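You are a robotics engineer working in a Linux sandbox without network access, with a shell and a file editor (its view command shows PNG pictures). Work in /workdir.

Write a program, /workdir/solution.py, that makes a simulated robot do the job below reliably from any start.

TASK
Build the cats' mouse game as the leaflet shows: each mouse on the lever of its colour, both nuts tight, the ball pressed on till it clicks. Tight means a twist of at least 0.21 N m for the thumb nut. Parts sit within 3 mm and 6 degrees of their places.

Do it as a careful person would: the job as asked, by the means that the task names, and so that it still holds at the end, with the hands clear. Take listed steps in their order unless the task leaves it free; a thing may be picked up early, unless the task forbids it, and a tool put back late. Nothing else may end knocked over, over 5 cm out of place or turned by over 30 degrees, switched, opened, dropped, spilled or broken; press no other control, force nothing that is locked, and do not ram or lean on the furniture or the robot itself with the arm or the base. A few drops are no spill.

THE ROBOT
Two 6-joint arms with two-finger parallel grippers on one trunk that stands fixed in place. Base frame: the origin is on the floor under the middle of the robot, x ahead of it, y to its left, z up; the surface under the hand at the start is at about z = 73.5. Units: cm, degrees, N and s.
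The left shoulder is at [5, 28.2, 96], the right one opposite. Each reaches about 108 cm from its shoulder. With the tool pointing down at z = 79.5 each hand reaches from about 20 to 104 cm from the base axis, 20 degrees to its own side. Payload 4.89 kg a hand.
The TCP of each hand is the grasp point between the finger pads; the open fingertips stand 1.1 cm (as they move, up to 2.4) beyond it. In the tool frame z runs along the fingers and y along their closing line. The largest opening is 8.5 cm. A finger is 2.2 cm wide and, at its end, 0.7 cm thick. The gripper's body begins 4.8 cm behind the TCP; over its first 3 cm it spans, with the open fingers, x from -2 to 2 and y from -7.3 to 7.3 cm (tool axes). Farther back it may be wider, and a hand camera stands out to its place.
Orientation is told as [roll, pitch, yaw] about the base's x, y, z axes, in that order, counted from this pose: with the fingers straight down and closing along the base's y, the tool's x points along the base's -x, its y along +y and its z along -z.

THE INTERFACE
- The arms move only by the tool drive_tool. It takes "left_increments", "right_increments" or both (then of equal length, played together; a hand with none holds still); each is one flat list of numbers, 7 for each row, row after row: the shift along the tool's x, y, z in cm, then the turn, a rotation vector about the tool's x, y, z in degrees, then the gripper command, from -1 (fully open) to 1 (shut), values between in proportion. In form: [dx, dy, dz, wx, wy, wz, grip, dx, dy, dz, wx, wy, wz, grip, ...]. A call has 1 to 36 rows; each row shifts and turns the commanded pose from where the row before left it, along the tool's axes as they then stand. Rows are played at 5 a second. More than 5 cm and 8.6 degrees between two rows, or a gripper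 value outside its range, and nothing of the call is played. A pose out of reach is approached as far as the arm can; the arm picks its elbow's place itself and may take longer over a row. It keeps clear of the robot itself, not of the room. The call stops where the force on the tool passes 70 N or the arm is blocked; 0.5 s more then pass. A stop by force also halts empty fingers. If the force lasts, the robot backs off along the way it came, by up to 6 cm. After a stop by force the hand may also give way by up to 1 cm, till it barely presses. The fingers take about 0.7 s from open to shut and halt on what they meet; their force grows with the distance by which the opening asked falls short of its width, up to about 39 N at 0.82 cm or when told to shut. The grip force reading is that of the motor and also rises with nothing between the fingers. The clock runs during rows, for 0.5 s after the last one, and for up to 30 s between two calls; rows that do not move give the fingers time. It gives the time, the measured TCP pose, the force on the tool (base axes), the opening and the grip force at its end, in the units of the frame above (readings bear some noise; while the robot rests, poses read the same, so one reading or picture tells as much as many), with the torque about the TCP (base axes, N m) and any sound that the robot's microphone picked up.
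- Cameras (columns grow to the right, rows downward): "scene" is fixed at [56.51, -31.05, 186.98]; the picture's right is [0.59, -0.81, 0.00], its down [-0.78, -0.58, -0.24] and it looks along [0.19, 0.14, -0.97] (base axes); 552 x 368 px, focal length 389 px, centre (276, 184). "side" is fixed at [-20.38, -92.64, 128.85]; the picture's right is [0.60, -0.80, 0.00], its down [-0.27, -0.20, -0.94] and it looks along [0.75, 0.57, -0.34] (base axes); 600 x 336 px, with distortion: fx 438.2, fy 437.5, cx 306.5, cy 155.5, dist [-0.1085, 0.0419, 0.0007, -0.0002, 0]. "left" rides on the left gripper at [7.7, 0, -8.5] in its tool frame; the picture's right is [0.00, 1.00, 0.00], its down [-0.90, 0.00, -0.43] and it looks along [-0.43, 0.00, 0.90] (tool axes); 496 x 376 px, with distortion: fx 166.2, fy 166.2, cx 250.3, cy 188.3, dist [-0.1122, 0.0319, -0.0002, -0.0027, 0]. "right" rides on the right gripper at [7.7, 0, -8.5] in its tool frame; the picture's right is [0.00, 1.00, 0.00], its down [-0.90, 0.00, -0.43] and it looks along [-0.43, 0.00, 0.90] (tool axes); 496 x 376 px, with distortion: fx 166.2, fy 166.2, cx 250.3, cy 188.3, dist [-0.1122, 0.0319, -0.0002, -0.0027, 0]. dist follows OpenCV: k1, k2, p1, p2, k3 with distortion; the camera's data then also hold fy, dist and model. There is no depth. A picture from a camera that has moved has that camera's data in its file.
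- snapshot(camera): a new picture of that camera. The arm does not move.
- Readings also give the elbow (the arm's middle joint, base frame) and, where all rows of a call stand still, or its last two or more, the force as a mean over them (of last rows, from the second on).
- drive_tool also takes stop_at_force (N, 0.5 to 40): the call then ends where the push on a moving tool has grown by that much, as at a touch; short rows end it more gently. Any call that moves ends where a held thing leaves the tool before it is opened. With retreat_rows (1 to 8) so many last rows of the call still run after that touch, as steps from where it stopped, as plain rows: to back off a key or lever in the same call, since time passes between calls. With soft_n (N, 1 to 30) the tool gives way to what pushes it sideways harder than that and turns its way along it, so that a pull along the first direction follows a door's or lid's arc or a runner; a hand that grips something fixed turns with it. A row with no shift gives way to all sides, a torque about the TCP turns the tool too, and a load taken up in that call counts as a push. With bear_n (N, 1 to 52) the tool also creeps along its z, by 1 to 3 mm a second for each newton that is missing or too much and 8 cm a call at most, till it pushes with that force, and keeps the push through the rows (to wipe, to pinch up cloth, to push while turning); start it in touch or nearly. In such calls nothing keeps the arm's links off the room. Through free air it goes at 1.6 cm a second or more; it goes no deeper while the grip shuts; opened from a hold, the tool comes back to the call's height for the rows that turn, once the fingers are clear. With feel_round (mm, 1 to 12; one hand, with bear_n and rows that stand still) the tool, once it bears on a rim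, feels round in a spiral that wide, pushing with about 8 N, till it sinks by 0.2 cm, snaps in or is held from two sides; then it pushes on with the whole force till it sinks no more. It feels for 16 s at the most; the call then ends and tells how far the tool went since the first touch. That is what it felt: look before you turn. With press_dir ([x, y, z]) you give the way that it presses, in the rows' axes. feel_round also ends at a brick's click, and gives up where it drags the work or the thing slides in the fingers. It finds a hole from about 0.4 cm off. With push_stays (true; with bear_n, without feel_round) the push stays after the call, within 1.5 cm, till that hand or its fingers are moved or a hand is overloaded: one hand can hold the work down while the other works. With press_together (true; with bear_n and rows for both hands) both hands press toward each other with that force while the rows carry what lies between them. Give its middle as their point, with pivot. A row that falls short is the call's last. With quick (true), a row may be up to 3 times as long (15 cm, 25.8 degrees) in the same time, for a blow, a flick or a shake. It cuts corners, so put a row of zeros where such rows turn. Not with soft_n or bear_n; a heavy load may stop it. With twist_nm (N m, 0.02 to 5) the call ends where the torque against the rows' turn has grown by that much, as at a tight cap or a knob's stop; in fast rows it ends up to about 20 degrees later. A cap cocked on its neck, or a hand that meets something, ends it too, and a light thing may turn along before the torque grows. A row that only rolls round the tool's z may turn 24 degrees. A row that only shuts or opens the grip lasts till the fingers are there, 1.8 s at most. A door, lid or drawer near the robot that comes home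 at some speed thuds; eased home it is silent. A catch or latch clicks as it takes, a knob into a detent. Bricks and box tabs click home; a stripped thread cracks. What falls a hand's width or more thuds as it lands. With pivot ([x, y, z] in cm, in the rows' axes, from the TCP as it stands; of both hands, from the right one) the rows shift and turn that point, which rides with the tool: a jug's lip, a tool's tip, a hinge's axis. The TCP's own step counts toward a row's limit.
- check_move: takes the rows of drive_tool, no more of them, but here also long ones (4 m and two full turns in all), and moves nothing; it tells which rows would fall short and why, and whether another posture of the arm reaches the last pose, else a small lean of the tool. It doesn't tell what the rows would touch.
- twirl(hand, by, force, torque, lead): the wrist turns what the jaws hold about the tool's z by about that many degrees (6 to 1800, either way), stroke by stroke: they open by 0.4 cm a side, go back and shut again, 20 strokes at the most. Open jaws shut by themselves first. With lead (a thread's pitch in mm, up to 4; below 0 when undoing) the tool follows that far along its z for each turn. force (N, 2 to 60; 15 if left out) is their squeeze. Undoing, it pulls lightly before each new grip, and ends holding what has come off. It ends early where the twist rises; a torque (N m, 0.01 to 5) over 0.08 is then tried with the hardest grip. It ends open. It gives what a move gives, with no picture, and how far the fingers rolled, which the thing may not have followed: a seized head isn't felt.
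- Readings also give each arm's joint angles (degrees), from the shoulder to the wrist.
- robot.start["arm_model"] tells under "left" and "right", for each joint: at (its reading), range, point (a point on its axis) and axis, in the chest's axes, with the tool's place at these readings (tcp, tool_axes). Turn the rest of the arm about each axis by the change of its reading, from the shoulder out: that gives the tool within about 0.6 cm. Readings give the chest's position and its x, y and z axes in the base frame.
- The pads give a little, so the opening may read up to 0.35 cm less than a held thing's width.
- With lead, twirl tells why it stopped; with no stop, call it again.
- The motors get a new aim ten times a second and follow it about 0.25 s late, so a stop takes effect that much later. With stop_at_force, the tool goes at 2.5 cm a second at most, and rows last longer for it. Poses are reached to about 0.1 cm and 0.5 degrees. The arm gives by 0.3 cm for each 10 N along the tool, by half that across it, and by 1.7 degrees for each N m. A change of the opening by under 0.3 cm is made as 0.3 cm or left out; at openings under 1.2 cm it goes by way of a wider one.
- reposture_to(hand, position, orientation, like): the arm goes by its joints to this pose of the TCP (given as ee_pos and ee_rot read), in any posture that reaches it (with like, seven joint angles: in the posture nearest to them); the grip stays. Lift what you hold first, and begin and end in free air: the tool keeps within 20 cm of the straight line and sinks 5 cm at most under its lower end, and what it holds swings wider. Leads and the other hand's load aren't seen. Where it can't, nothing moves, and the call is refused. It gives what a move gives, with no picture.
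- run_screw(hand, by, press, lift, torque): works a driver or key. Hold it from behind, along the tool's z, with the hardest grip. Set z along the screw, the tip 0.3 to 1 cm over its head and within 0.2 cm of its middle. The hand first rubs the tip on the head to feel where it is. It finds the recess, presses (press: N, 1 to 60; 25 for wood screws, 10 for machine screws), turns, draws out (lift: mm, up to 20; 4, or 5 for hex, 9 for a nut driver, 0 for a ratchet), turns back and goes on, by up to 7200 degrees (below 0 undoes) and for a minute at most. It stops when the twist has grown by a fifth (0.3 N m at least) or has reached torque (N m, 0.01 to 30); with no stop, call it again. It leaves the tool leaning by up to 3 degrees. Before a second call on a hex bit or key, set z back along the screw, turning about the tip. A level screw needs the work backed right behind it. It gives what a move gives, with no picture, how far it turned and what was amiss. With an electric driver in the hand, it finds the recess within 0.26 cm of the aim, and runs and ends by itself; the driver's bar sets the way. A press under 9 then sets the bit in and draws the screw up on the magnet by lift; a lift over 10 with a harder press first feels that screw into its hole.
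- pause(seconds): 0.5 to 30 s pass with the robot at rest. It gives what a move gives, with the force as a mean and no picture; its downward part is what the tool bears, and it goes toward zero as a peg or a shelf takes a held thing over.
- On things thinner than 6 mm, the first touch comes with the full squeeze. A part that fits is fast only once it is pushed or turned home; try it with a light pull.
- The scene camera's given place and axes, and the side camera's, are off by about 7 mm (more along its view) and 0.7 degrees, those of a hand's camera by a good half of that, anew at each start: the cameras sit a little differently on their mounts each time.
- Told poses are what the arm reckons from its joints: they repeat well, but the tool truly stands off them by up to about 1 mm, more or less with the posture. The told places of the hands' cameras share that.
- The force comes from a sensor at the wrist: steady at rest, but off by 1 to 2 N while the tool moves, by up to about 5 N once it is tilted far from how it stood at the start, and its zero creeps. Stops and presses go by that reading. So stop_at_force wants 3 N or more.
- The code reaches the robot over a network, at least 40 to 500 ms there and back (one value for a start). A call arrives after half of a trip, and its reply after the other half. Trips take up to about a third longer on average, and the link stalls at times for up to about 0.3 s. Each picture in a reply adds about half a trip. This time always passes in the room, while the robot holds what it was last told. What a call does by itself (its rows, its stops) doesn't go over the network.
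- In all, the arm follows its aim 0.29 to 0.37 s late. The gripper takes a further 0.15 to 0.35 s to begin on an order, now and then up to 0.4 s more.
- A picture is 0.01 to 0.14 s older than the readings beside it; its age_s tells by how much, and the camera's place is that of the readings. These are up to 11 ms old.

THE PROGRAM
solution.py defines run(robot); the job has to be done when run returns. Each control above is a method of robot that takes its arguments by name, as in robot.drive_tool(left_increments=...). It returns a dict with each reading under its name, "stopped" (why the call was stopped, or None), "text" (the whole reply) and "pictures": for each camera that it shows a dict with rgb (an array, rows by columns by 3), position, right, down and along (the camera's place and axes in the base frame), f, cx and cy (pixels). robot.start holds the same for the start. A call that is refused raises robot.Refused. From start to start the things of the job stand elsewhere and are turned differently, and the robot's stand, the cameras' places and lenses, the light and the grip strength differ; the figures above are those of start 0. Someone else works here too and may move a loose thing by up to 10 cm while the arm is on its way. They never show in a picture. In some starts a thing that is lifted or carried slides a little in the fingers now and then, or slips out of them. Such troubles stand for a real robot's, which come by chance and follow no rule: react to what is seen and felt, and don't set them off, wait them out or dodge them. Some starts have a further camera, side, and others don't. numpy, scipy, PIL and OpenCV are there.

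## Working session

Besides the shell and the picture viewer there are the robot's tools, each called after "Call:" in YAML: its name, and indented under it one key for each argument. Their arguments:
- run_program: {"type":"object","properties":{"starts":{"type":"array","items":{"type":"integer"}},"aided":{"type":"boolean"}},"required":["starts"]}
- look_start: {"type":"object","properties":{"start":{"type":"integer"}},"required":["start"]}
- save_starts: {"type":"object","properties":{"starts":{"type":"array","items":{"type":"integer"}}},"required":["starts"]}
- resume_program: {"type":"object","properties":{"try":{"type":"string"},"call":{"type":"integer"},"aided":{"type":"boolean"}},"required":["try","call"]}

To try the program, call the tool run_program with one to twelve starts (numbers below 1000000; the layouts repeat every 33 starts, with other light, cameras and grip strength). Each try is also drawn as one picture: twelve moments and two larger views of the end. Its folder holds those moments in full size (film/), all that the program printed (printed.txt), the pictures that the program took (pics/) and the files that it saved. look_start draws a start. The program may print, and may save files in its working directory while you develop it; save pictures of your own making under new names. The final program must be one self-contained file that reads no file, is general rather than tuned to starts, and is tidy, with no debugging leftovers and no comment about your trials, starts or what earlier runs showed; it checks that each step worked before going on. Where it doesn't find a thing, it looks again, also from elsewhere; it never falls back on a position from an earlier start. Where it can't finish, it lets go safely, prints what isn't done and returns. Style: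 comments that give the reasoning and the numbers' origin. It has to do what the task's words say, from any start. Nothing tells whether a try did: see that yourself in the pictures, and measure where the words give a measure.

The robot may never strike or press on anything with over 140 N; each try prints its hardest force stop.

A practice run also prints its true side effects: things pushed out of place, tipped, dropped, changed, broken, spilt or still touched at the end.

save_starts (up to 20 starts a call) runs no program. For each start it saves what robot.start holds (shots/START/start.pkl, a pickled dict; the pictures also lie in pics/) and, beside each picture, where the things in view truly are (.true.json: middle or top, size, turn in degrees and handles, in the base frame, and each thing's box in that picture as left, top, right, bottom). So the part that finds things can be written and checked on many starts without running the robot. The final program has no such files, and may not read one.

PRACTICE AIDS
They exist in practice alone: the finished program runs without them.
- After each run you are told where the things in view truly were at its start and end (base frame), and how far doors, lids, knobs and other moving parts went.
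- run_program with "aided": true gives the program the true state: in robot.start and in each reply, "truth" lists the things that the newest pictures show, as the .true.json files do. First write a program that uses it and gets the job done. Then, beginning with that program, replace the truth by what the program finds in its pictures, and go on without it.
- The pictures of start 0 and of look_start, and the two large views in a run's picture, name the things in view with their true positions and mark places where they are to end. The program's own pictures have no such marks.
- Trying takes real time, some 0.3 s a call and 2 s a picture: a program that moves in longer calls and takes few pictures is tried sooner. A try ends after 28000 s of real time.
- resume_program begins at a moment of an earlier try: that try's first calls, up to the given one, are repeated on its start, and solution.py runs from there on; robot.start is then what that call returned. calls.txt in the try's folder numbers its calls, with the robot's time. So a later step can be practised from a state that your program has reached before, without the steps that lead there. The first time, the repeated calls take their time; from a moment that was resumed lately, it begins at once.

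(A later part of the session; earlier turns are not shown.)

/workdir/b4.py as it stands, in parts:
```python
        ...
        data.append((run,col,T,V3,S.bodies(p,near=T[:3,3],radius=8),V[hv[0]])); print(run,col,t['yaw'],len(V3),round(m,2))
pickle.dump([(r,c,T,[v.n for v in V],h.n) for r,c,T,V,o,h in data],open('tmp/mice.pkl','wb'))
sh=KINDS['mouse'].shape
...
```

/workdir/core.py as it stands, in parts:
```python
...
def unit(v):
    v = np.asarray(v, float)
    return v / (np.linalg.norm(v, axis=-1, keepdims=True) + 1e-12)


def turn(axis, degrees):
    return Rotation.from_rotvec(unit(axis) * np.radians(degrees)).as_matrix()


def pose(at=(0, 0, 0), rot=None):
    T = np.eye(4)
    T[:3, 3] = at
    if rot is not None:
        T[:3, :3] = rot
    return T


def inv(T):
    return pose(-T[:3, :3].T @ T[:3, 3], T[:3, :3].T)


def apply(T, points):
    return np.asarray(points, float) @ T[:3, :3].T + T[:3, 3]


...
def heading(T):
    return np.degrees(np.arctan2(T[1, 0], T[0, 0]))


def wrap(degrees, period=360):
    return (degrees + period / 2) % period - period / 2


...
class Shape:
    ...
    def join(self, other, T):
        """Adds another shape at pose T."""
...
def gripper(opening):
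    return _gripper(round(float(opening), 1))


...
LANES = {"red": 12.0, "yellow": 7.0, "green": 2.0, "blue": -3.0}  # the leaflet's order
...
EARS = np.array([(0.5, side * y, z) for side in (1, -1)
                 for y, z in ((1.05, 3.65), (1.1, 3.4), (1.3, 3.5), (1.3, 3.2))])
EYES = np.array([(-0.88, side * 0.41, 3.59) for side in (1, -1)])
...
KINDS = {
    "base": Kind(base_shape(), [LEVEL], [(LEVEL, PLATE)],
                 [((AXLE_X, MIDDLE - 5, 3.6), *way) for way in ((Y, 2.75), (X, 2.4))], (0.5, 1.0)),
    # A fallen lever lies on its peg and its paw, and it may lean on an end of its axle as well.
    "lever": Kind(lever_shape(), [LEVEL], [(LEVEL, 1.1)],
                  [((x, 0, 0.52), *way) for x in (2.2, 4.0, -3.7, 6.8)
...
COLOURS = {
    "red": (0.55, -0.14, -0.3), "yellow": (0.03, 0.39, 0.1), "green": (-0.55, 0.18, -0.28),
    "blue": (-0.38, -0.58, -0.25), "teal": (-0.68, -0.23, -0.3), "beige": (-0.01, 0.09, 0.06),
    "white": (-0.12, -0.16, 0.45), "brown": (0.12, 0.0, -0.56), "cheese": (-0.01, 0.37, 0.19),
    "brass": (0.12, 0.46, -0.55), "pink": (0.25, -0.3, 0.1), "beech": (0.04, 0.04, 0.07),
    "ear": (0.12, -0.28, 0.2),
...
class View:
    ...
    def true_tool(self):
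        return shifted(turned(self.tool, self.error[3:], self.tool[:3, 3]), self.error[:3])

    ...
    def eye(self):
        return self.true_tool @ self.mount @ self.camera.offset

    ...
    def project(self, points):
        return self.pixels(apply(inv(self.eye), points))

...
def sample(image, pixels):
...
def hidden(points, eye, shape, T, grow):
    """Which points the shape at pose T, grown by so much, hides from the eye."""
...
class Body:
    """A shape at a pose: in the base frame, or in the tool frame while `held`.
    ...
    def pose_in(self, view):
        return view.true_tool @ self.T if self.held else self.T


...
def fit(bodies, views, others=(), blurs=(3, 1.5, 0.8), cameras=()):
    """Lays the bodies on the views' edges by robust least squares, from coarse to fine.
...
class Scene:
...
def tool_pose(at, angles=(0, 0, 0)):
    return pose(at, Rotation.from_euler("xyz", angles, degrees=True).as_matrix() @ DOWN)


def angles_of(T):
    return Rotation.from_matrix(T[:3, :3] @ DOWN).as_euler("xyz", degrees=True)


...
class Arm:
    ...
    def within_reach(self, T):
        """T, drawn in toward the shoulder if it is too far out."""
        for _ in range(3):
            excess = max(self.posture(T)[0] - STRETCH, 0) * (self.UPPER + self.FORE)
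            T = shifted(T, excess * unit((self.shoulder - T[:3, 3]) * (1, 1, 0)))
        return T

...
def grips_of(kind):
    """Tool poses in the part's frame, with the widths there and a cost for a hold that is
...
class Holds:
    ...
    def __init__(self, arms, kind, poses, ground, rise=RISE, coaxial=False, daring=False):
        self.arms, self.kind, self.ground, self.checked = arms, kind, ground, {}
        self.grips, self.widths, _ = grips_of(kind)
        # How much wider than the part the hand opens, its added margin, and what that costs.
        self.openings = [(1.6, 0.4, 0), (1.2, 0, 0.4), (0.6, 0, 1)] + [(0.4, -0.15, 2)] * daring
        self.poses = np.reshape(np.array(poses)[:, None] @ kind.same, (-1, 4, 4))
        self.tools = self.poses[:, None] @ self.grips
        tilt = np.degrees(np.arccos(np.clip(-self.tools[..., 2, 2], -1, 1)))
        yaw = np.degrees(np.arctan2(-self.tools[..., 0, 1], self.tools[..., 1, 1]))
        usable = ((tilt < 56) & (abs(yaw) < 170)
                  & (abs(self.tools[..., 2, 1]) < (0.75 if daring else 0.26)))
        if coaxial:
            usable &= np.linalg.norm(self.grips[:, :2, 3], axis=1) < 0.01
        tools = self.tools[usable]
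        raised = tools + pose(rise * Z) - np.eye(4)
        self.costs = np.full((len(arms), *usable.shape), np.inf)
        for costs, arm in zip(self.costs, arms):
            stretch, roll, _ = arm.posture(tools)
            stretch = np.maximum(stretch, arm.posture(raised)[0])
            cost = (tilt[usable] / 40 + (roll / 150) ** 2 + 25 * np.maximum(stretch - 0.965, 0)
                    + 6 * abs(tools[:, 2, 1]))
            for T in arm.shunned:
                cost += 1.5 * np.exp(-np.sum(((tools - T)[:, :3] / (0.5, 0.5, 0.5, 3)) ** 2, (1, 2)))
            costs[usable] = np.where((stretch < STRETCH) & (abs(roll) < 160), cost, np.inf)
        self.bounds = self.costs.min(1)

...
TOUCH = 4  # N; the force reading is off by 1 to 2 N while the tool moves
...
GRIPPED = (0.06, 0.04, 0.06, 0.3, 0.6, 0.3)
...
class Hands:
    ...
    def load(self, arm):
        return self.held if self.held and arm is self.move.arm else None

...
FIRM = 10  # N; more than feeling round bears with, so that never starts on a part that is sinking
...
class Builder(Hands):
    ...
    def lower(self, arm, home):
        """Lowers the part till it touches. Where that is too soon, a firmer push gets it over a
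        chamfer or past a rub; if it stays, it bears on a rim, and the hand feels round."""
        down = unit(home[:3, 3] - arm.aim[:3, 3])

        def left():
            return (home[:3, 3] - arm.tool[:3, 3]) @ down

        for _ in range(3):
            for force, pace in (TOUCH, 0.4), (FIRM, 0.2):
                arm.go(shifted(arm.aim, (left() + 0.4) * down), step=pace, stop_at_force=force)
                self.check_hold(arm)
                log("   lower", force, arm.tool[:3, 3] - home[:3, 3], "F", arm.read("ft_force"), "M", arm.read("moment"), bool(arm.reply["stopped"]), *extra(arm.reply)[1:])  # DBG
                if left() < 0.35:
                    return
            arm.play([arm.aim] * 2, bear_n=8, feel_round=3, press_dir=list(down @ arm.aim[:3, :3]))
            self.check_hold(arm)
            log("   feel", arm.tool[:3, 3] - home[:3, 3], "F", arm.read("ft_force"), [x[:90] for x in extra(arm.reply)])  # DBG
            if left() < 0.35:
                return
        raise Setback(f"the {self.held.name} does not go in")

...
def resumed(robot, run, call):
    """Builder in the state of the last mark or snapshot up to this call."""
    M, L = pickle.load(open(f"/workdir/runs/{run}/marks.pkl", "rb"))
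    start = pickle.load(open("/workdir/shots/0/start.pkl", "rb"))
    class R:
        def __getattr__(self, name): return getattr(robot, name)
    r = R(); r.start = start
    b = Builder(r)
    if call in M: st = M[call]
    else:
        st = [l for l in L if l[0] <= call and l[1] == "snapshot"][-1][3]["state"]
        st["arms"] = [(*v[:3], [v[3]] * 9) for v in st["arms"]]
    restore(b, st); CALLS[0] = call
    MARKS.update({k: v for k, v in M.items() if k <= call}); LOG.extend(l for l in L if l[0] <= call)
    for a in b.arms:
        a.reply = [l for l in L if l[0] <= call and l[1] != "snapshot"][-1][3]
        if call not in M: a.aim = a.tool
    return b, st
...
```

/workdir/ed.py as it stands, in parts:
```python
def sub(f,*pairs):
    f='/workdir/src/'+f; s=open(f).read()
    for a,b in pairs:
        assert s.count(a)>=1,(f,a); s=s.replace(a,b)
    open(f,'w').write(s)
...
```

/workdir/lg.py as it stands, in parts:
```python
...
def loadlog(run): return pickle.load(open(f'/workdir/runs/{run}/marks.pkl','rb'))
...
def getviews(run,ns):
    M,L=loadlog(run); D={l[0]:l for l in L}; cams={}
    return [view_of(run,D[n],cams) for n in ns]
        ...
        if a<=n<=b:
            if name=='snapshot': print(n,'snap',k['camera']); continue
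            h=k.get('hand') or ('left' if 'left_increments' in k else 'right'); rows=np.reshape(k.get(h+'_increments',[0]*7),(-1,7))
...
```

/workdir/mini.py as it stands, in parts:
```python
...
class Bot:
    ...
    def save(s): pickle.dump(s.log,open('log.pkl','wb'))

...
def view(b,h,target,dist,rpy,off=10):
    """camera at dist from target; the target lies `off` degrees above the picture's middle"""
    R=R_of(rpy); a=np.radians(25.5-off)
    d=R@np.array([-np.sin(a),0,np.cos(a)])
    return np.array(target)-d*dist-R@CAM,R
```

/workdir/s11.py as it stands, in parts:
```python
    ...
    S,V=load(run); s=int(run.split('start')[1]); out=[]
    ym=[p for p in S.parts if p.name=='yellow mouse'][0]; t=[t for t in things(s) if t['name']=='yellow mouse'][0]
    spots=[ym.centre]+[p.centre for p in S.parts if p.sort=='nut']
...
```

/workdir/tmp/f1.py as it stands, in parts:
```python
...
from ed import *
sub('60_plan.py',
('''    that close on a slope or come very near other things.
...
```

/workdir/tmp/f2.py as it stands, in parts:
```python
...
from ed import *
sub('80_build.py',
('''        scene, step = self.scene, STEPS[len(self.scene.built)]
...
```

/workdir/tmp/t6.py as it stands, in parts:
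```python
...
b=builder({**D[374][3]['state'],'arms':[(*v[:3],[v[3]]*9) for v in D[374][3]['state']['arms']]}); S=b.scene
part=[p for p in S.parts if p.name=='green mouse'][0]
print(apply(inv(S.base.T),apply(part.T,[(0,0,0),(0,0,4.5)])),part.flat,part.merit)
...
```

```bash
cd /workdir && cat > tmp/f3.py <<'EOF'
import sys; sys.path.insert(0,'/workdir')
from ed import *
sub('60_plan.py',
('''            usable &= np.linalg.norm(self.grips[:, :2, 3], axis=1) < 0.01
''','''            usable &= abs(self.grips[:, :2, 2:]).max((1, 2)) < 0.01
'''))
sub('80_build.py',
('''        for _ in range(3):
            for force, pace in (TOUCH, 0.4), (FIRM, 0.2):''','''        # The pictures tell the height of home to 0.1 mostly and 0.4 at worst; no rim is under 0.7.
        for _ in range(3):
            for force, pace, near in (TOUCH, 0.4, 0.35), (FIRM, 0.2, 0.55):'''),
('''                if left() < 0.35:
                    return
            arm.play''','''                if left() < near:
                    return
            arm.play'''),
('''            if left() < 0.35:
                return
        raise''','''            if left() < near:
                return
        raise'''))
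EOF
python3 tmp/f3.py && ./build.sh && python3 -c "
from core import *
g=grips_of(KINDS['nut'])[0]; k=abs(g[:, :2, 2:]).max((1, 2)) < 0.01; print(k.sum(), np.round(g[k][:,2,2:],2).tolist())"
grep -n "EARS\|EYES" src/20_parts.py src/40_find.py | head; sed -n '/^class View/,/^def /p' src/30_vision.py | head -90; python3 tmp/u8.py 038 | tail -9
```

```text
16 [[1.0, -2.25], [1.0, -2.1], [1.0, -1.85], [1.0, -1.6], [-1.0, 2.25], [-1.0, 2.1], [-1.0, 1.85], [-1.0, 1.6], [1.0, -2.25], [1.0, -2.1], [1.0, -1.85], [1.0, -1.6], [-1.0, 2.25], [-1.0, 2.1], [-1.0, 1.85], [-1.0, 1.6]]
src/20_parts.py:100:EARS = np.array([(0.5, side * y, z) for side in (1, -1)
src/20_parts.py:102:EYES = np.array([(-0.88, side * 0.41, 3.59) for side in (1, -1)])
src/40_find.py:135:        for marks, image, patch, sure in (EARS, pink, 1.6, 0.4), (EYES, dark, 0.8, 0.05):
class View:
    """One picture of a hand camera, with the tool's pose and opening at that time."""

    def __init__(self, picture, camera, opening):
        self.camera, self.opening = camera, opening
        axes = np.array([picture["right"], picture["down"], picture["along"]], float).T
        told = pose(picture["position"], Rotation.from_matrix(axes).as_matrix())
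        # The camera's told pose is less noisy than the tool's, so the tool's is taken from it.
        self.mount = pose(np.median(camera.places, axis=0), MOUNT[:3, :3])
        self.tool = told @ inv(self.mount)
        self.error = np.zeros(6)  # the arm's own error at this pose
        self.focal = np.array([picture["f"], picture.get("fy", picture["f"])])
        self.centre = np.array([picture["cx"], picture["cy"]])
        self.dist = np.array(picture.get("dist", np.zeros(5)), float)
        self.rgb = np.asarray(picture["rgb"])
        self.size = np.array(self.rgb.shape[1::-1])
        # Brightness and two colour differences. Colour counts for more: shadows have none.
        mix = np.array([[0.33, 0.33, 0.33], [1.1, -1.1, 0], [0.4, 0.4, -0.8]], np.float32)
        self.tones = cv2.transform(self.rgb.astype(np.float32), mix)
        self.clear = np.ones(self.rgb.shape[:2], np.float32)  # where the hand is not in the way
        for corners in gripper(opening).corners:
            hull = cv2.convexHull(self.pixels(apply(inv(self.mount), corners)).astype(np.int32))
            cv2.fillConvexPoly(self.clear, hull, 0)
        self.clear = cv2.erode(self.clear, np.ones((9, 9)), borderValue=0)
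        # Most of the work area is bare wood: it tells the exposure and the camera's colour cast.
        logs = cv2.transform(np.log(self.rgb.astype(np.float32) + 8),
                             np.array([[1, -1, 0], [0, 1, -1], [1 / 3] * 3], np.float32))
        spots = self.project(np.mgrid[66:101, -55:56, 74:75].reshape(3, -1).T)
        spots = spots[sample(self.clear, spots) > 0.5]
        if len(spots) > 100 or not camera.woods:
            camera.woods.append(np.median(sample(logs, spots), axis=0))
        wood = camera.woods[-1]
        self.colours = logs - np.r_[np.median(camera.woods, axis=0)[:2], wood[2]].astype(np.float32)

    @property
    def true_tool(self):
        return shifted(turned(self.tool, self.error[3:], self.tool[:3, 3]), self.error[:3])

    @property
    def eye(self):
        return self.true_tool @ self.mount @ self.camera.offset

    def pixels(self, local):
        """Pixels of points given in the camera's frame."""
        k1, k2, p1, p2, k3 = self.dist
        flat = np.clip(local[..., :2] / np.maximum(local[..., 2:], 0.5), -3, 3)
        x, y = flat[..., 0], flat[..., 1]
        r2 = x * x + y * y
        gain = 1 + r2 * (k1 + r2 * (k2 + r2 * k3))
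        bent = np.stack([x * gain + 2 * p1 * x * y + p2 * (r2 + 2 * x * x),
                         y * gain + p1 * (r2 + 2 * y * y) + 2 * p2 * x * y], -1)
        return bent * self.focal + self.centre

    def project(self, points):
        return self.pixels(apply(inv(self.eye), points))

    def rays(self, pixels):
        K = np.array([[self.focal[0], 0, self.centre[0]], [0, self.focal[1], self.centre[1]],
                      [0, 0, 1]])
        flat = cv2.undistortPointsIter(np.reshape(pixels, (-1, 1, 2)).astype(float), K, self.dist,
                                       None, None, (3, 30, 1e-6)).reshape(-1, 2)
        return unit(np.c_[flat, np.ones(len(flat))]) @ self.eye[:3, :3].T

    def inside(self, pixels, margin=4):
        return np.all((pixels > margin) & (pixels < self.size - 1 - margin), axis=-1)


def sample(image, pixels):
runs/038_start67 -90.0   -3/0   -6/0    1/0    1/0
runs/038_start75 -90.0    0/0   -1/0    0/0    2/0
runs/038_start86 -90.0    1/0   -2/0    0/0    2/0
runs/038_start87 -90.0   -1/0   -2/0    0/0   -1/0
runs/038_start89 -90.0    0/0    3/0    0/0    0/0
runs/038_start90 -90.0    0/0   -2/0   -1/0   -1/0
runs/038_start92 -90.0    0/0    2/0    1/0   -2/0
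runs/038_start93 -91.0   -1/0    2/0    0/0    1/0
{'name': 'red mouse', 'centre': [83.0, 2.1, 80.7], 'size': [2.7, 2.7, 4.5], 'yaw': -92.0, 'tilt': 0, 'foot_top_z': [78.5, 83.0]}
```

```bash
cd /workdir && sed -n '/^class Body/,$p' src/30_vision.py
```

```text
class Body:
    """A shape at a pose: in the base frame, or in the tool frame while `held`.

    slack is how far off the pose may be: along x, y, z (cm), then about them (degrees).
    """

    def __init__(self, shape, T, slack=(1, 1, 1, 10, 10, 10), held=False, part=None):
        self.shape, self.T, self.slack, self.held = shape, T, np.array(slack, float), held
        self.part = part  # the part that this is a trial of
        self.support, self.seen, self.doubt = 0.0, 0, self.slack

    def pose_in(self, view):
        return view.true_tool @ self.T if self.held else self.T


def outline(body, view, others):
    """The body's edge points that the view can see: rows of point and tangent (in the body's
    frame), weight, and 1 or -1 where the body's colour ends on the tangent's one or other side."""
    T = body.pose_in(view)
    eye = view.eye[:3, 3]
    own_eye = apply(inv(T), eye)
    edges, skin = body.shape.edges, body.shape.skin
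    sight = unit(own_eye - edges[:, :3])
    first, second = np.sum(edges[:, 6:9] * sight, 1), np.sum(edges[:, 9:12] * sight, 1)
    outward = np.sign(np.sum(np.cross(edges[:, 3:6], sight) * (edges[:, 6:9] + edges[:, 9:12]), 1))
    rim = np.minimum(first, second) < 0
    rows = np.c_[edges[:, :6], edges[:, 12], outward * rim * edges[:, 13]]
    # A face seen almost edge on merges with its neighbour, so its inner edge is left out.
    rows = rows[(np.maximum(first, second) > 0.02) & (rim | (np.minimum(first, second) > 0.12))
                & (edges[:, 12] > 0) & (np.abs(np.sum(edges[:, 3:6] * sight, 1)) < 0.96)]
    sight = unit(own_eye - skin[:, :3])
    grazing = (np.abs(np.sum(skin[:, 3:6] * sight, 1)) < 0.05) & (skin[:, 6] > 0)
    skin, sight = skin[grazing], sight[grazing]
    rows = np.r_[rows, np.c_[skin[:, :3], unit(np.cross(sight, skin[:, 3:6])), skin[:, 6:8]]]
    points = apply(T, rows[:, :3])
    local = apply(inv(view.eye), points)
    keep = view.inside(view.pixels(local)) & (local[:, 2] > 2)
    rows, points = rows[keep], points[keep]
    covers = [(body.shape, T, -0.04), (gripper(view.opening), view.true_tool, 0.1)]
    covers += [(o.shape, o.pose_in(view), 0.05) for o in others if o is not body]
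    for cover in covers:
        keep = ~hidden(points, eye, *cover)
        rows, points = rows[keep], points[keep]
    return rows


class Trace:
    """The edges that one view shows along the normals of one body's outline."""

    def __init__(self, body, view, rows, reach):
        self.body, self.view, self.rows = body, view, rows
        T = body.pose_in(view)
        points, tangents = apply(T, rows[:, :3]), rows[:, 3:6] @ T[:3, :3].T
        self.pixels = view.project(points)
        along = (view.project(points + 0.01 * tangents) - self.pixels) * 100
        # Points closer together than two pixels tell the same thing twice.
        self.weight = rows[:, 6] * np.minimum(np.linalg.norm(along, axis=1) * Shape.STEP / 2, 1)
        along = unit(along)
        self.normal = np.c_[-along[:, 1], along[:, 0]]
        offsets = np.arange(-reach - 1, reach + 1.01, 0.5)
        line = self.pixels[:, None] + offsets[:, None] * self.normal[:, None]
        profile = sum(sample(view.tones, line + s * along[:, None]) for s in (-1.2, 0, 1.2)) / 3
        slope = np.linalg.norm(profile[:, 3:] - profile[:, :-3], axis=2) / 1.5
        left, mid, right = slope[:, :-2], slope[:, 1:-1], slope[:, 2:]
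        peaks = np.where((mid > left) & (mid >= right), mid, 0)
        best = np.argsort(-peaks, axis=1)[:, :4]
        left, mid, right, peak = (np.take_along_axis(a, best, 1) for a in (left, mid, right, peaks))
        fine = 0.5 * (left - right) / np.minimum(left - 2 * mid + right, -1e-6)
        self.offsets = offsets[best] + 1.25 + 0.5 * np.clip(fine, -1, 1)
        # Grain alone gives slopes of 1 to 2 levels a pixel. Of two edges the stronger is likelier.
        self.strength = peak ** 4 / (peak ** 4 + 2.5 ** 4) * np.sqrt(peak / (peak[:, :1] + 1e-6))

    def residuals(self, blur):
        """How far each point is from its edge (px), its weight, and the derivative by the point."""
        points = apply(self.body.pose_in(self.view), self.rows[:, :3])
        moved = self.view.project(points[:, None] + np.r_[np.zeros((1, 3)), np.eye(3) * 1e-3])
        across = np.sum((moved - self.pixels[:, None]) * self.normal[:, None], 2)
        gaps = self.offsets - across[:, :1]
        likely = self.strength * np.exp(-0.5 * (gaps / blur) ** 2)
        total = likely.sum(1) + 1e-12
        self.match = likely.max(1)
        return (np.sum(likely * gaps, 1) / total, self.weight * total / (total + 0.15), points,
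                (across[:, 1:] - across[:, :1]) * 1e3)


# How far a told pose may be off from picture to picture, and a camera from its told mount.
ARM_SLACK = np.array([0.03, 0.03, 0.03, 0.06, 0.06, 0.06])
MOUNT_SLACK = np.array([0.35, 0.35, 0.7, 0.4, 0.4, 0.4])


def fit(bodies, views, others=(), blurs=(3, 1.5, 0.8), cameras=()):
    """Lays the bodies on the views' edges by robust least squares, from coarse to fine.

    `others` only hide things. The views' errors are fitted along, and those of `cameras`.
    Leaves in each body the share of its outline that met an edge and the doubt that remains.
    """
    unknowns = [*bodies, *views, *cameras]
    column = {id(u): np.arange(6) + 6 * k for k, u in enumerate(unknowns)}
    slack = np.concatenate([b.slack for b in bodies] + [ARM_SLACK] * len(views)
                           + [MOUNT_SLACK] * len(cameras))
    gone = np.concatenate([np.zeros(6 * len(bodies))] + [u.error for u in (*views, *cameras)])
    scene = [*bodies, *(o for o in others if not any(o is b for b in bodies))]

    def motion(points, slope, about, axes=np.eye(3)):
        return np.c_[slope @ axes, np.radians(np.cross(points - about, slope)) @ axes]

    for blur in blurs:
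        traces = [Trace(b, v, outline(b, v, scene), np.ceil(2 * blur + 1))
                  for b in bodies for v in views]
        traces = [t for t in traces if len(t.rows) > 3]
        for _ in range(4):
            normal, pull = np.diag(slack ** -2.0), -gone / slack ** 2
            for trace in traces:
                body, view = trace.body, trace.view
                gap, weight, points, slope = trace.residuals(blur)
                frame = view.true_tool[:3, :3] if body.held else np.eye(3)
                blocks = {id(body): motion(points, slope, body.pose_in(view)[:3, 3], frame)}
                if not body.held:
                    blocks[id(view)] = -motion(points, slope, view.true_tool[:3, 3])
                if id(view.camera) in column:
                    blocks[id(view.camera)] = -motion(points, slope, view.eye[:3, 3],
                                                      view.eye[:3, :3])
                k = np.concatenate([column[key] for key in blocks])
                J = np.hstack(list(blocks.values()))
                weighted = J.T * weight / max(blur, 0.8) ** 2
                normal[np.ix_(k, k)] += weighted @ J
                pull[k] += weighted @ gap
            step = np.linalg.solve(normal, pull)
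            gone += step
            for body in bodies:
                s = step[column[id(body)]]
                body.T = shifted(turned(body.T, s[3:], body.T[:3, 3]), s[:3])
            for thing in (*views, *cameras):
                thing.error = gone[column[id(thing)]]
    doubt = np.sqrt(np.diag(np.linalg.inv(normal)))
    for body in bodies:
        own = [t for t in traces if t.body is body]
        body.seen = sum(t.weight.sum() for t in own)
        body.support = sum(t.weight @ t.match for t in own) / max(body.seen, 1e-6)
        body.doubt = doubt[column[id(body)]]
    return traces
```

```bash
cd /workdir && cat > tmp/w2.py <<'EOF'
import sys,glob,os; sys.path.insert(0,'/workdir')
from lg import *
def crops(run,a,b,name):
    M,L=loadlog(run); ns=[l[0] for l in L if l[1]=='snapshot' and a<=l[0]<=b]; out=[]
    for v in getviews(run,ns):
        t=[t for t in v.truth if t['name']==name]
        if not t: continue
        c=np.array(t[0]['centre']); px=v.project(c); s=166/np.linalg.norm(c-v.eye[:3,3])*3.2
        M_=np.array([[2*s/250,0,px[0]-s],[0,2*s/250,px[1]-s]])
        im=cv2.warpAffine(v.rgb,M_,(250,250),flags=cv2.INTER_CUBIC|cv2.WARP_INVERSE_MAP)
        cv2.putText(im,f"{v.n} {t[0]['yaw']}",(3,14),0,0.5,(0,0,0),1); out.append(im); print(v.n,t[0]['yaw'],t[0]['tilt'],end=' | ')
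    print()
    out=out[-6:]; out+= [np.zeros_like(out[0])]*(6-len(out))
    return np.hstack(out)
im=np.vstack([crops('038_start67',241,261,'yellow mouse'),crops('038_start67',200,227,'red mouse'),crops('038_start67',261,285,'green mouse')])
cv2.imwrite('tmp/w2.png',im[:,:,::-1])
EOF
python3 tmp/w2.py; sed -n 96,104p src/20_parts.py
```

```text
244 118.0 0 | 246 118.0 0 | 249 118.0 0 | 254 -96.0 1 | 256 -96.0 1 | 261 -96.0 0 | 
203 62.0 0 | 206 62.0 0 | 208 62.0 0 | 211 62.0 0 | 214 62.0 0 | 220 -93.0 1 | 222 -93.0 1 | 227 -93.0 0 | 
261 -129.0 0 | 264 -129.0 0 | 266 -129.0 0 | 269 -129.0 0 | 274 -90.0 1 | 276 -90.0 0 | 282 -89.0 0 | 285 -89.0 0 | 
    return nut.hole((0, 0, 0.48), 0.37).hole((0, 0, -1.0), 0.37, -1)


# Points on a mouse's ears and eyes. It looks along -x, at the paw of its lever.
EARS = np.array([(0.5, side * y, z) for side in (1, -1)
                 for y, z in ((1.05, 3.65), (1.1, 3.4), (1.3, 3.5), (1.3, 3.2))])
EYES = np.array([(-0.88, side * 0.41, 3.59) for side in (1, -1)])
```

View /workdir/tmp/w2.png

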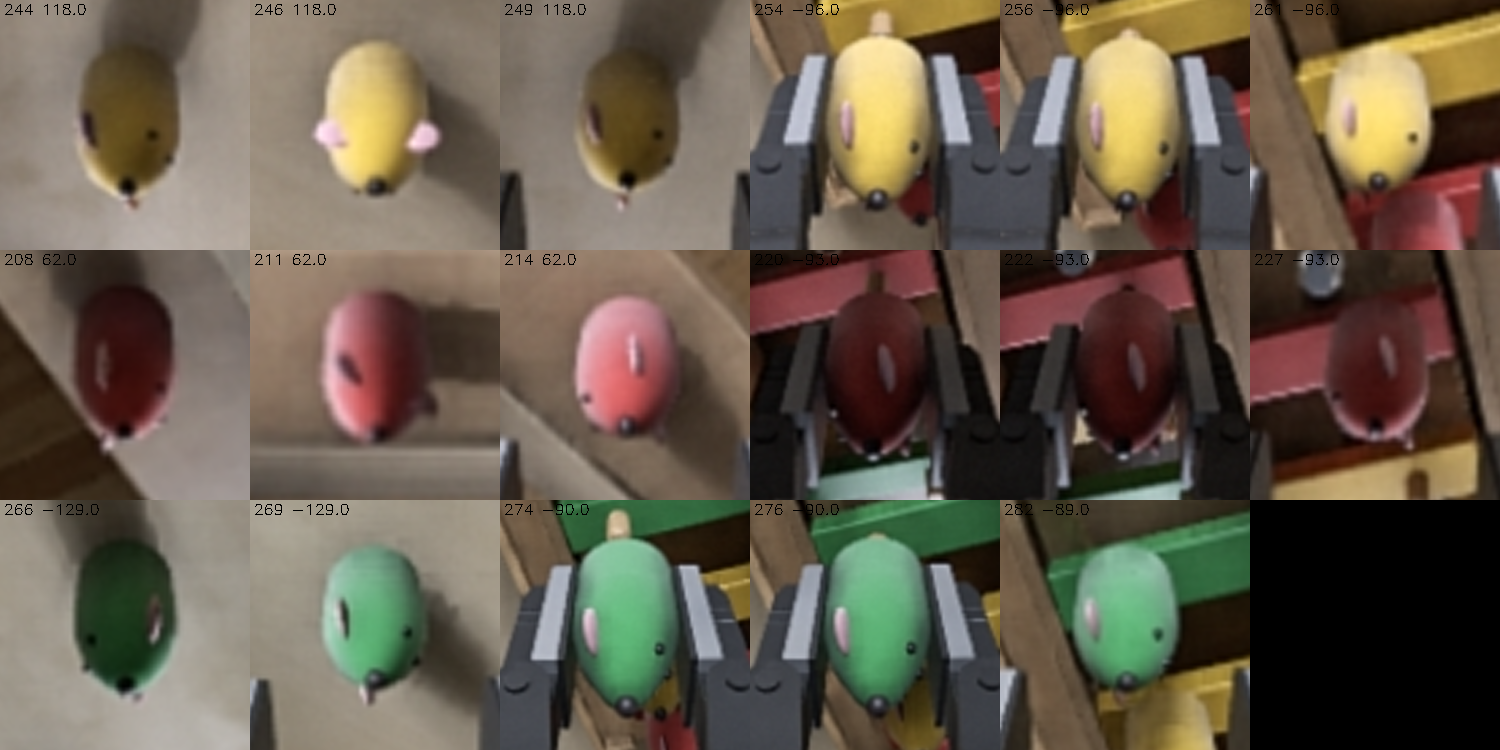

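```bash
cd /workdir && cat > tmp/w3.py <<'EOF'
import sys,glob,os; sys.path.insert(0,'/workdir')
from lg import *
# dataset: per mouse the views from the last inspect to the seat check
data=[]
for r in sorted(glob.glob('runs/03[3468]_start*')):
    run=os.path.basename(r)
    if not os.path.exists(r+'/views'): continue
    M,L=loadlog(run); D={l[0]:l for l in L}
    for n,st in M.items():
        if st['name']!='hover' or st['step'][0]!='mouse': continue
        snaps=[l[0] for l in L if l[1]=='snapshot']
        pre=[k for k in snaps if k<=n][-3:]; post=[k for k in snaps if k>n][:2]
        name=st['step'][1]+' mouse'
        try: vs=getviews(run,pre+post)
        except Exception as e: continue
        idx=[p.name for p in (Scene().base,*Scene().parts)].index(name)
        ok=True; tr=[]
        for v in vs:
            t=[t for t in (v.truth or []) if t['name']==name]
            tr.append(t[0] if t else None)
        if any(t is None or t['tilt']>3 for t in tr) or not all(v.state['parts'][idx][1] for v in vs[3:]): continue
        for v in vs: v.truth=None; v.part=v.state['parts'][idx]; v.state=None
        data.append((run,name,vs,tr))
print(len(data)); pickle.dump(data,open('tmp/mice.pkl','wb'))
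EOF
python3 tmp/w3.py; ls -la tmp/mice.pkl
```

```text
-rw-r--r-- 1 agent agent 893325648 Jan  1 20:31 tmp/mice.pklbash:  3937 Killed                     python3 tmp/w3.py
```

```bash
cd /workdir && rm tmp/mice.pkl && cat > tmp/w3.py <<'EOF'
import sys,glob,os; sys.path.insert(0,'/workdir')
from lg import *
# dataset: per mouse the views from the last inspect to the line-up; pictures are kept as small crops
data=[]; names=[p.name for p in (Scene().base,*Scene().parts)]
for r in sorted(glob.glob('runs/03[3468]_start*')):
    run=os.path.basename(r)
    if not os.path.exists(r+'/views'): continue
    M,L=loadlog(run); D={l[0]:l for l in L}
    for n,st in M.items():
        if st['name']!='hover' or st['step'][0]!='mouse': continue
        snaps=[l[0] for l in L if l[1]=='snapshot']
        pre=[k for k in snaps if k<=n][-3:]; post=[k for k in snaps if k>n][:2]
        name=st['step'][1]+' mouse'; idx=names.index(name)
        try: vs=getviews(run,pre+post)
        except Exception as e: continue
        tr=[next((t for t in (v.truth or []) if t['name']==name),None) for v in vs]
        if any(t is None or t['tilt']>3 for t in tr) or not all(v.state['parts'][idx][1] for v in vs[3:]): continue
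        shape=KINDS['mouse'].shape
        b=Body(shape,vs[2].state['parts'][idx][0],(0.3,0.3,0.02,0.2,0.2,0.01)); fit([b],vs[:3],(),(2,1.2,0.8))
        bodies=[b]*3
        for v in vs[3:]:
            h=Body(shape,st['parts'][idx][0],GRIPPED,True); fit([h],[v],(),(2,1.5,1)); bodies.append(h)
        for v,b in zip(vs,bodies):
            v.T=b.pose_in(v); c=np.clip(np.round(v.project(apply(v.T,(0,0,3.5)))).astype(int)-45,0,v.size-90)
            v.colours=v.colours[c[1]:c[1]+90,c[0]:c[0]+90].copy(); v.rgb=v.rgb[c[1]:c[1]+90,c[0]:c[0]+90].copy(); v.centre=v.centre-c; v.size=np.array((90,90))
            v.truth=v.state=v.tones=v.clear=None
        data.append((run,name,vs,tr))
print(len(data)); pickle.dump(data,open('tmp/mice.pkl','wb'))
EOF
time python3 tmp/w3.py; ls -la tmp/mice.pkl
```

```text
101
-rw-r--r-- 1 agent agent 61934748 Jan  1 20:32 tmp/mice.pkl
real	0m15.764s
user	0m14.799s
sys	0m0.666s
```

```bash
cd /workdir && cat > tmp/w4.py <<'EOF'
import sys,glob,os; sys.path.insert(0,'/workdir')
from lg import *
data=pickle.load(open('tmp/mice.pkl','rb')); shape=KINDS['mouse'].shape
# where are the dark blobs, in the mouse's frame, if it is turned as the truth says?
def blob(img,px,r=2.5):
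    g=np.mgrid[-r:r+.01:.125,-r:r+.01:.125].reshape(2,-1).T; g=g[np.hypot(*g.T)<=r]
    s=sample(img,px+g); k=np.argmax(s); return g[k],s[k]
rows=[]
for run,name,vs,tr in data:
    for k,(v,t) in enumerate(zip(vs,tr)):
        T=v.T@pose(rot=turn(Z,t['yaw']+90-heading(v.T))); eye=v.eye[:3,3]
        sc=v.focal[0]/np.linalg.norm(apply(T,(0,0,4))-eye)
        up=cv2.resize(v.colours[...,2],None,fx=1,fy=1)
        def dog(s): return cv2.GaussianBlur(up,(0,0),2*s*sc)-cv2.GaussianBlur(up,(0,0),s*sc)
        nose=apply(T,(0,0,4.52)); d,s=blob(dog(.11),v.project(nose))
        e=apply(inv(T),eye); az=np.degrees(np.arctan2(e[1],-e[0])); el=np.degrees(np.arctan2(e[2]-3.6,np.hypot(*e[:2])))
        for side,E in zip((1,-1),EYES):
            P=apply(T,E); n=unit(T[:3,:3]@(*unit(E[:2]),0.45)); c=n@unit(eye-P)
            if c<0.1: continue
            p=v.project(P); de,se=blob(dog(.06),p+d,2.0)
            tang=v.project(apply(T@pose(rot=turn(Z,1)),E))-p
            rows.append((k,az*side,el,c,de@tang/(tang@tang),(de+d)@tang/(tang@tang),s,se,side,*(d/sc),np.linalg.norm(tang),list(LANES).index(name.split()[0])))
R=np.array(rows); np.save('tmp/w4.npy',R)
mad=lambda x:1.48*np.median(abs(x-np.median(x)))
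for lab,m in (('pre',R[:,0]<3),('hand',R[:,0]>=3)):
    print(lab,'nose off',R[m,9:11].mean(0),R[m,9:11].std(0),'s',np.percentile(R[m,6],[1,10,50]))
    for lo,hi in ((.1,.3),(.3,.5),(.5,.7),(.7,.85),(.85,1)):
        q=m&(R[:,3]>lo)&(R[:,3]<=hi)
        if q.sum()>3: print(' cos',lo,q.sum(),'anch med',np.median(R[q,4]).round(2),'side',np.median(R[q,4]*R[q,8]).round(2),'mad',mad(R[q,4]).round(2),'sd',R[q,4].std().round(2),'| plain',np.median(R[q,5]).round(2),mad(R[q,5]).round(2),'se',np.percentile(R[q,7],[5,50]))
EOF
python3 tmp/w4.py
```

```text
pre nose off [0.06 0.05] [0.08 0.05] s [0.16 0.24 0.36]
 cos 0.1 105 anch med 0.8 side 0.54 mad 4.66 sd 4.63 | plain 0.83 2.64 se [0.06 0.13]
 cos 0.3 97 anch med 0.57 side -0.94 mad 5.19 sd 4.84 | plain -0.63 3.26 se [0.06 0.15]
 cos 0.5 121 anch med 2.65 side -1.03 mad 3.88 sd 3.95 | plain -0.82 2.71 se [0.1  0.21]
 cos 0.7 111 anch med 2.89 side -0.24 mad 3.92 sd 3.91 | plain -1.42 2.82 se [0.07 0.22]
 cos 0.85 5 anch med -0.67 side 1.03 mad 3.02 sd 2.78 | plain -1.95 6.98 se [0.16 0.19]
hand nose off [0.02 0.06] [0.08 0.06] s [0.1  0.21 0.41]
 cos 0.1 89 anch med 1.44 side 3.68 mad 8.15 sd 6.31 | plain -3.37 2.18 se [0.08 0.24]
 cos 0.3 48 anch med -1.22 side -4.75 mad 9.23 sd 6.14 | plain -3.91 3.4 se [0.1  0.27]
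 cos 0.5 95 anch med 0.25 side -0.32 mad 2.93 sd 3.02 | plain -1.86 2.51 se [0.12 0.24]
 cos 0.7 48 anch med 2.81 side -0.46 mad 3.08 sd 2.59 | plain -2.12 1.42 se [0.14 0.31]
 cos 0.85 10 anch med 1.61 side -0.78 mad 2.34 sd 2.62 | plain -1.79 1.94 se [0.1  0.13]
```

```bash
cd /workdir && cat > tmp/w5.py <<'EOF'
import sys,glob,os; sys.path.insert(0,'/workdir')
from lg import *
data=pickle.load(open('tmp/mice.pkl','rb')); shape=KINDS['mouse'].shape
mix = np.array([[0.33, 0.33, 0.33], [1.1, -1.1, 0], [0.4, 0.4, -0.8]], np.float32)
A=np.arange(-25,25.1,.5); spins=np.array([pose(rot=turn(Z,a)) for a in A])
def curves(T,view):
    eye=view.eye[:3,3]; scale = view.focal[0] / np.linalg.norm(T[:3, 3] - eye)
    off = view.colours[..., :2] - COLOURS["ear"][:2]
    pink, dark = np.exp(-np.sum(off * off, 2) / 0.125), 0.5 - view.colours[..., 2] / 5
    out=[]
    for marks, image, patch, sure in (EARS, pink, 1.6, 0.4), (EYES, dark, 0.8, 0.05):
        image = np.clip(255 * image, 0, 255).astype(np.uint8)
        around = cv2.medianBlur(image, int(patch * scale) // 2 * 2 + 1)
        points = np.vstack([apply(T @ S, marks) for S in spins])
        found = sample((image.astype(np.float32) - around) / 255 / sure, view.project(points))
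        seen = ~(hidden(points, eye, shape, T, -0.05) | hidden(points, eye, gripper(view.opening), view.true_tool, 0.1))
        out.append((found.reshape(len(A),-1),seen.reshape(len(A),-1)))
    return out
res=[]
for run,name,vs,tr in data:
    one=[]
    for k,(v,t) in enumerate(zip(vs,tr)):
        v.tones=cv2.transform(v.rgb.astype(np.float32),mix)
        T=v.T@pose(rot=turn(Z,t['yaw']+90-heading(v.T)))
        b=Body(shape,T,(0.15,0.15,0.05,0.01,0.01,0.01)); fit([b],[v],(),(1.5,1,0.7))
        e=apply(inv(T),v.eye[:3,3])
        one.append((curves(T,v),curves(b.T,v),np.degrees(np.arctan2(e[1],-e[0])),np.linalg.norm(e-(0,0,3.6)),b.support))
    res.append((run,name,one,[t['yaw'] for t in tr]))
pickle.dump(res,open('tmp/w5.pkl','wb'))
EOF
time python3 tmp/w5.py; cat > tmp/w6.py <<'EOF'
import pickle,numpy as np
from scipy.ndimage import gaussian_filter1d as G
res=pickle.load(open('tmp/w5.pkl','rb')); A=np.arange(-25,25.1,.5)
def sc(c,we=1,wy=1,clip=2): return sum(w*(s*(np.clip(f,0,clip)-.2)).mean(1) for (f,s),w in zip(c,(we,wy)))
def ev(lab,ks,var,ws=None,**k):
    e=np.array([A[np.argmax(G(sum(sc(o[i][var],**k)*(ws[i] if ws else 1) for i in ks),4))] for _,_,o,_ in res])
    print(f"{lab:34s} mean {e.mean():5.2f} sd {e.std():.2f} rms {np.sqrt((e**2).mean()):.2f} max {abs(e).max():.1f} n>3 {(abs(e)>3).sum()} n>4 {(abs(e)>4).sum()}"); return e
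for var in 0,1:
    print('refit',var)
    for lab,ks in ('pre',(0,1,2)),('hand',(3,4)),('all',range(5)):
        ev(lab,ks,var); ev(lab+' ears',ks,var,wy=0); ev(lab+' eyes',ks,var,we=0); ev(lab+' noclip',ks,var,clip=9);  ev(lab+' clip1',ks,var,clip=1)
EOF
python3 tmp/w6.py
```

```text
refit 0
pre                                mean -0.51 sd 1.44 rms 1.53 max 6.0 n>3 2 n>4 1
pre ears                           mean -0.04 sd 1.92 rms 1.92 max 6.5 n>3 7 n>4 3
pre eyes                           mean -0.57 sd 1.85 rms 1.93 max 6.5 n>3 9 n>4 3
pre noclip                         mean -0.67 sd 1.51 rms 1.65 max 6.0 n>3 4 n>4 1
pre clip1                          mean -0.04 sd 1.40 rms 1.40 max 4.5 n>3 2 n>4 1
hand                               mean -1.95 sd 1.86 rms 2.69 max 6.0 n>3 22 n>4 14
hand ears                          mean  0.79 sd 5.03 rms 5.09 max 18.0 n>3 52 n>4 44
hand eyes                          mean -2.45 sd 2.41 rms 3.44 max 12.0 n>3 36 n>4 19
hand noclip                        mean -2.09 sd 2.03 rms 2.92 max 7.5 n>3 30 n>4 13
hand clip1                         mean -1.73 sd 2.11 rms 2.73 max 6.5 n>3 25 n>4 13
all                                mean -1.29 sd 1.29 rms 1.82 max 4.5 n>3 5 n>4 1
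all ears                           mean  0.23 sd 2.18 rms 2.19 max 7.5 n>3 14 n>4 5
all eyes                           mean -1.72 sd 1.72 rms 2.43 max 5.0 n>3 20 n>4 7
all noclip                         mean -1.54 sd 1.53 rms 2.18 max 5.0 n>3 14 n>4 2
all clip1                          mean -1.00 sd 1.28 rms 1.62 max 5.0 n>3 6 n>4 1
refit 1
pre                                mean -0.23 sd 1.29 rms 1.31 max 3.5 n>3 3 n>4 0
pre ears                           mean  0.34 sd 1.75 rms 1.78 max 6.0 n>3 9 n>4 4
pre eyes                           mean -0.48 sd 1.90 rms 1.96 max 6.0 n>3 6 n>4 4
pre noclip                         mean -0.36 sd 1.30 rms 1.35 max 3.5 n>3 4 n>4 0
pre clip1                          mean -0.12 sd 1.45 rms 1.46 max 4.0 n>3 5 n>4 0
hand                               mean -1.55 sd 1.90 rms 2.46 max 6.0 n>3 19 n>4 8
hand ears                          mean  1.06 sd 5.01 rms 5.12 max 17.0 n>3 50 n>4 42
hand eyes                          mean -2.15 sd 2.99 rms 3.69 max 18.5 n>3 27 n>4 17
hand noclip                        mean -1.63 sd 2.05 rms 2.62 max 6.0 n>3 19 n>4 10
hand clip1                         mean -1.52 sd 2.06 rms 2.56 max 6.5 n>3 19 n>4 11
all                                mean -0.96 sd 1.18 rms 1.52 max 3.5 n>3 2 n>4 0
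all ears                           mean  0.63 sd 2.15 rms 2.24 max 7.5 n>3 13 n>4 7
all eyes                           mean -1.39 sd 1.70 rms 2.20 max 5.5 n>3 12 n>4 6
all noclip                         mean -1.14 sd 1.43 rms 1.83 max 4.0 n>3 7 n>4 0
all clip1                          mean -0.81 sd 1.23 rms 1.48 max 4.0 n>3 6 n>4 0
real	0m8.441s
user	0m8.519s
sys	0m0.120s
```

```bash
cd /workdir && cat > tmp/w7.py <<'EOF'
import sys,glob,os; sys.path.insert(0,'/workdir')
from lg import *
rows=[]
for r in sorted(glob.glob('runs/03[3468]_start*')):
    run=os.path.basename(r); M,L=loadlog(run)
    tr=[(l[0],{t['name']:t for t in l[3]['truth']}) for l in L if l[1]=='snapshot' and l[3].get('truth')]
    def rel(name,n0,n1):
        return [wrap(d[name]['yaw']-d['beech base']['yaw']) for n,d in tr if n0<n<=n1 and name in d and 'beech base' in d]
    ks=sorted(M); last={}
    for i,n in enumerate(ks[:-1]):
        st=M[n]
        if st['name']=='hover' and st['step'][0]=='mouse': last[st['step'][1]+' mouse']=(n,ks[i+1])
    for name,(n,m) in last.items():
        a=rel(name,n,m); b=rel(name,m,9999)
        if len(a)>2 and b: rows.append((a[-2],a[-1],b[-1]));
        if len(a)>2 and b and (max(abs(a[-2]-a[-1]),abs(a[-1]-b[-1]))>1.5 or abs(b[-1])>3): print(run,name,a,b[::len(b)//6+1],b[-1])
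R=np.array(rows); print(len(R),R.mean(0),R.std(0),np.diff(R,axis=1).std(0))
EOF
python3 tmp/w7.py
```

```text
033_start35 green mouse [3.0, 3.0, 4.0] [4.0, 4.0, 4.0, 4.0, 3.0, 4.0] 4.0
034_start55 blue mouse [-4.0, -3.0, -4.0] [-4.0, -4.0, -4.0, -4.0, -4.0, -4.0] -4.0
036_start85 red mouse [5.0, 5.0, 5.0] [5.0, 5.0, 5.0, 5.0, 5.0, 5.0] 5.0
038_start67 yellow mouse [-6.0, -6.0, -6.0] [-6.0, -6.0, -6.0, -6.0, -6.0, -6.0] -6.0
100 [0.21 0.2  0.33] [1.55 1.64 1.61] [0.48 0.42]
```

```bash
cd /workdir && cat >> tmp/w6.py <<'EOF'
print('----')
e0=ev('pre0',(0,1,2),0); e1=ev('pre1',(0,1,2),1); eh=ev('hand1',(3,4),1); ea=ev('all',range(5),1,ws=(1,1,1,.5,.5))
import sys; sys.path.insert(0,'/workdir')
from core import *
data=pickle.load(open('tmp/mice.pkl','rb'))
act=[]
for (run,name,o,y),(_,_,vs,tr) in zip(res,data):
    # what the program believed in hand, against the truth
    act.append((wrap(heading(vs[4].true_tool@vs[4].part[0])-90-y[4]), wrap(y[4]-y[2]-(angles_of(vs[4].tool)[2]-angles_of(vs[2].tool)[2])), abs(angles_of(vs[2].tool)[:2]).max()))
act=np.array(act); print(act.mean(0),act.std(0),np.corrcoef(act[:,0],e0)[0,1])
for i in np.argsort(-abs(act[:,0]))[:10]: print(res[i][:2],act[i].round(1),e0[i],e1[i],eh[i],ea[i])
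EOF
python3 tmp/w6.py | sed -n '/----/,$p'
```

```text
----
pre0                               mean -0.51 sd 1.44 rms 1.53 max 6.0 n>3 2 n>4 1
pre1                               mean -0.23 sd 1.29 rms 1.31 max 3.5 n>3 3 n>4 0
hand1                              mean -1.55 sd 1.90 rms 2.46 max 6.0 n>3 19 n>4 8
all                                mean -0.73 sd 1.09 rms 1.31 max 3.0 n>3 0 n>4 0Traceback (most recent call last):
  File "/workdir/tmp/w6.py", line 20, in <module>
    act.append((wrap(heading(vs[4].true_tool@vs[4].part[0])-90-y[4]), wrap(y[4]-y[2]-(angles_of(vs[4].tool)[2]-angles_of(vs[2].tool)[2])), abs(angles_of(vs[2].tool)[:2]).max()))
                                             ^^^^^^^^^^
AttributeError: 'View' object has no attribute 'part'
```

```bash
cd /workdir && sed -i 's/wrap(heading(vs\[4\].true_tool@vs\[4\].part\[0\])-90-y\[4\])/-wrap(y[4]+90)/' tmp/w6.py && python3 tmp/w6.py | sed -n '/----/,$p' | tail -11
```

```text
[-0.18  0.14  4.29] [1.52 1.81 6.63] 0.3837976941952535
('038_start67', 'yellow mouse') [ 6.  -8.4  0.3] -6.0 -3.5 -1.0 -2.5
('036_start85', 'red mouse') [-5.   4.3  0.3] -1.0 -0.5 -2.5 -1.0
('038_start89', 'yellow mouse') [-4.   4.9  0.1] 1.0 0.5 -4.0 -0.5
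('033_start35', 'green mouse') [-3.   0.3  4.9] -3.0 0.0 -1.5 -0.5
('038_start67', 'red mouse') [ 3.  -2.6  0.1] 0.0 -0.5 -3.5 -1.5
('033_start36', 'green mouse') [-3.   0.6  0.1] -2.5 -2.0 -2.5 -2.0
('033_start36', 'blue mouse') [-3.   2.   0.2] -1.5 -1.0 -3.5 -2.0
('034_start55', 'blue mouse') [ 3.  -3.7  5. ] 1.0 1.0 1.5 1.0
('034_start5', 'yellow mouse') [-2.  -2.6 24.8] -3.0 -3.0 -1.0 -2.0
('034_start5', 'blue mouse') [-2.   0.6  0.1] -2.5 -2.0 -2.5 -2.5
```

```bash
cd /workdir && cat > tmp/w8.py <<'EOF'
import sys,glob,os; sys.path.insert(0,'/workdir')
from lg import *
rows=[]; names=[p.name for p in (Scene().base,*Scene().parts)]
for r in sorted(glob.glob('runs/03[3468]_start*')):
    run=os.path.basename(r); M,L=loadlog(run); D={l[0]:l for l in L}
    snaps=[l[0] for l in L if l[1]=='snapshot']
    for n,st in M.items():
        if st['name']!='hover' or st['step'][0]!='mouse': continue
        name=st['step'][1]+' mouse'; h=st['arm']
        a=[k for k in snaps if k<=n][-1]; b=next((k for k in snaps if k>n),None)
        try: ta,tb=[next(t for t in D[k][3]['truth'] if t['name']==name) for k in (a,b)]
        except Exception: continue
        if ta['tilt']>2 or tb['tilt']>3 or not D[b][3]['state']['parts'][names.index(name)][1]: continue
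        def cl(k): e=D[k][3]; y=tool_pose(e[h+'_ee_pos'],e[h+'_ee_rot'])[:3,1]; return np.degrees(np.arctan2(y[1],y[0]))
        g=a+2  # the descent
        bel=inv(st['parts'][names.index(name)][0])[:3,1]
        rel=lambda x:(x+90)%180-90
        before,after,plan=rel(cl(g)-ta['yaw']),rel(cl(b)-tb['yaw']),rel(np.degrees(np.arctan2(bel[1],bel[0]))+90)
        rows.append((plan,rel(before-plan),rel(after-before),D[a+3][3][h+'_width'],run,name))
rows.sort(key=lambda r:abs(r[0]))
import itertools
for k,g in itertools.groupby(rows,key=lambda r:round(abs(r[0]))):
    print(k,' '.join(f"({r[1]*(np.sign(round(r[0])) or 1):.0f},{r[2]*(np.sign(round(r[0])) or 1):+.0f})" for r in g))
R=np.array([r[:4] for r in rows]); print(R[:,1].std(),R[:,2].std(),(R[:,1]+R[:,2]).std(),np.corrcoef(R[:,1],R[:,2])[0,1])
for r in rows:
    if abs(r[2])>2.5: print(np.array(r[:4]),r[4:])
EOF
python3 tmp/w8.py
```

```text
Traceback (most recent call last):
  File "/workdir/tmp/w8.py", line 18, in <module>
    before,after,plan=rel(cl(g)-ta['yaw']),rel(cl(b)-tb['yaw']),rel(np.degrees(np.arctan2(bel[1],bel[0]))+90)
                                               ~~^^^
  File "/workdir/tmp/w8.py", line 14, in cl
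    def cl(k): e=D[k][3]; y=tool_pose(e[h+'_ee_pos'],e[h+'_ee_rot'])[:3,1]; return np.degrees(np.arctan2(y[1],y[0]))
                                      ~^^^^^^^^^^^^^
KeyError: 'right_ee_pos'
```

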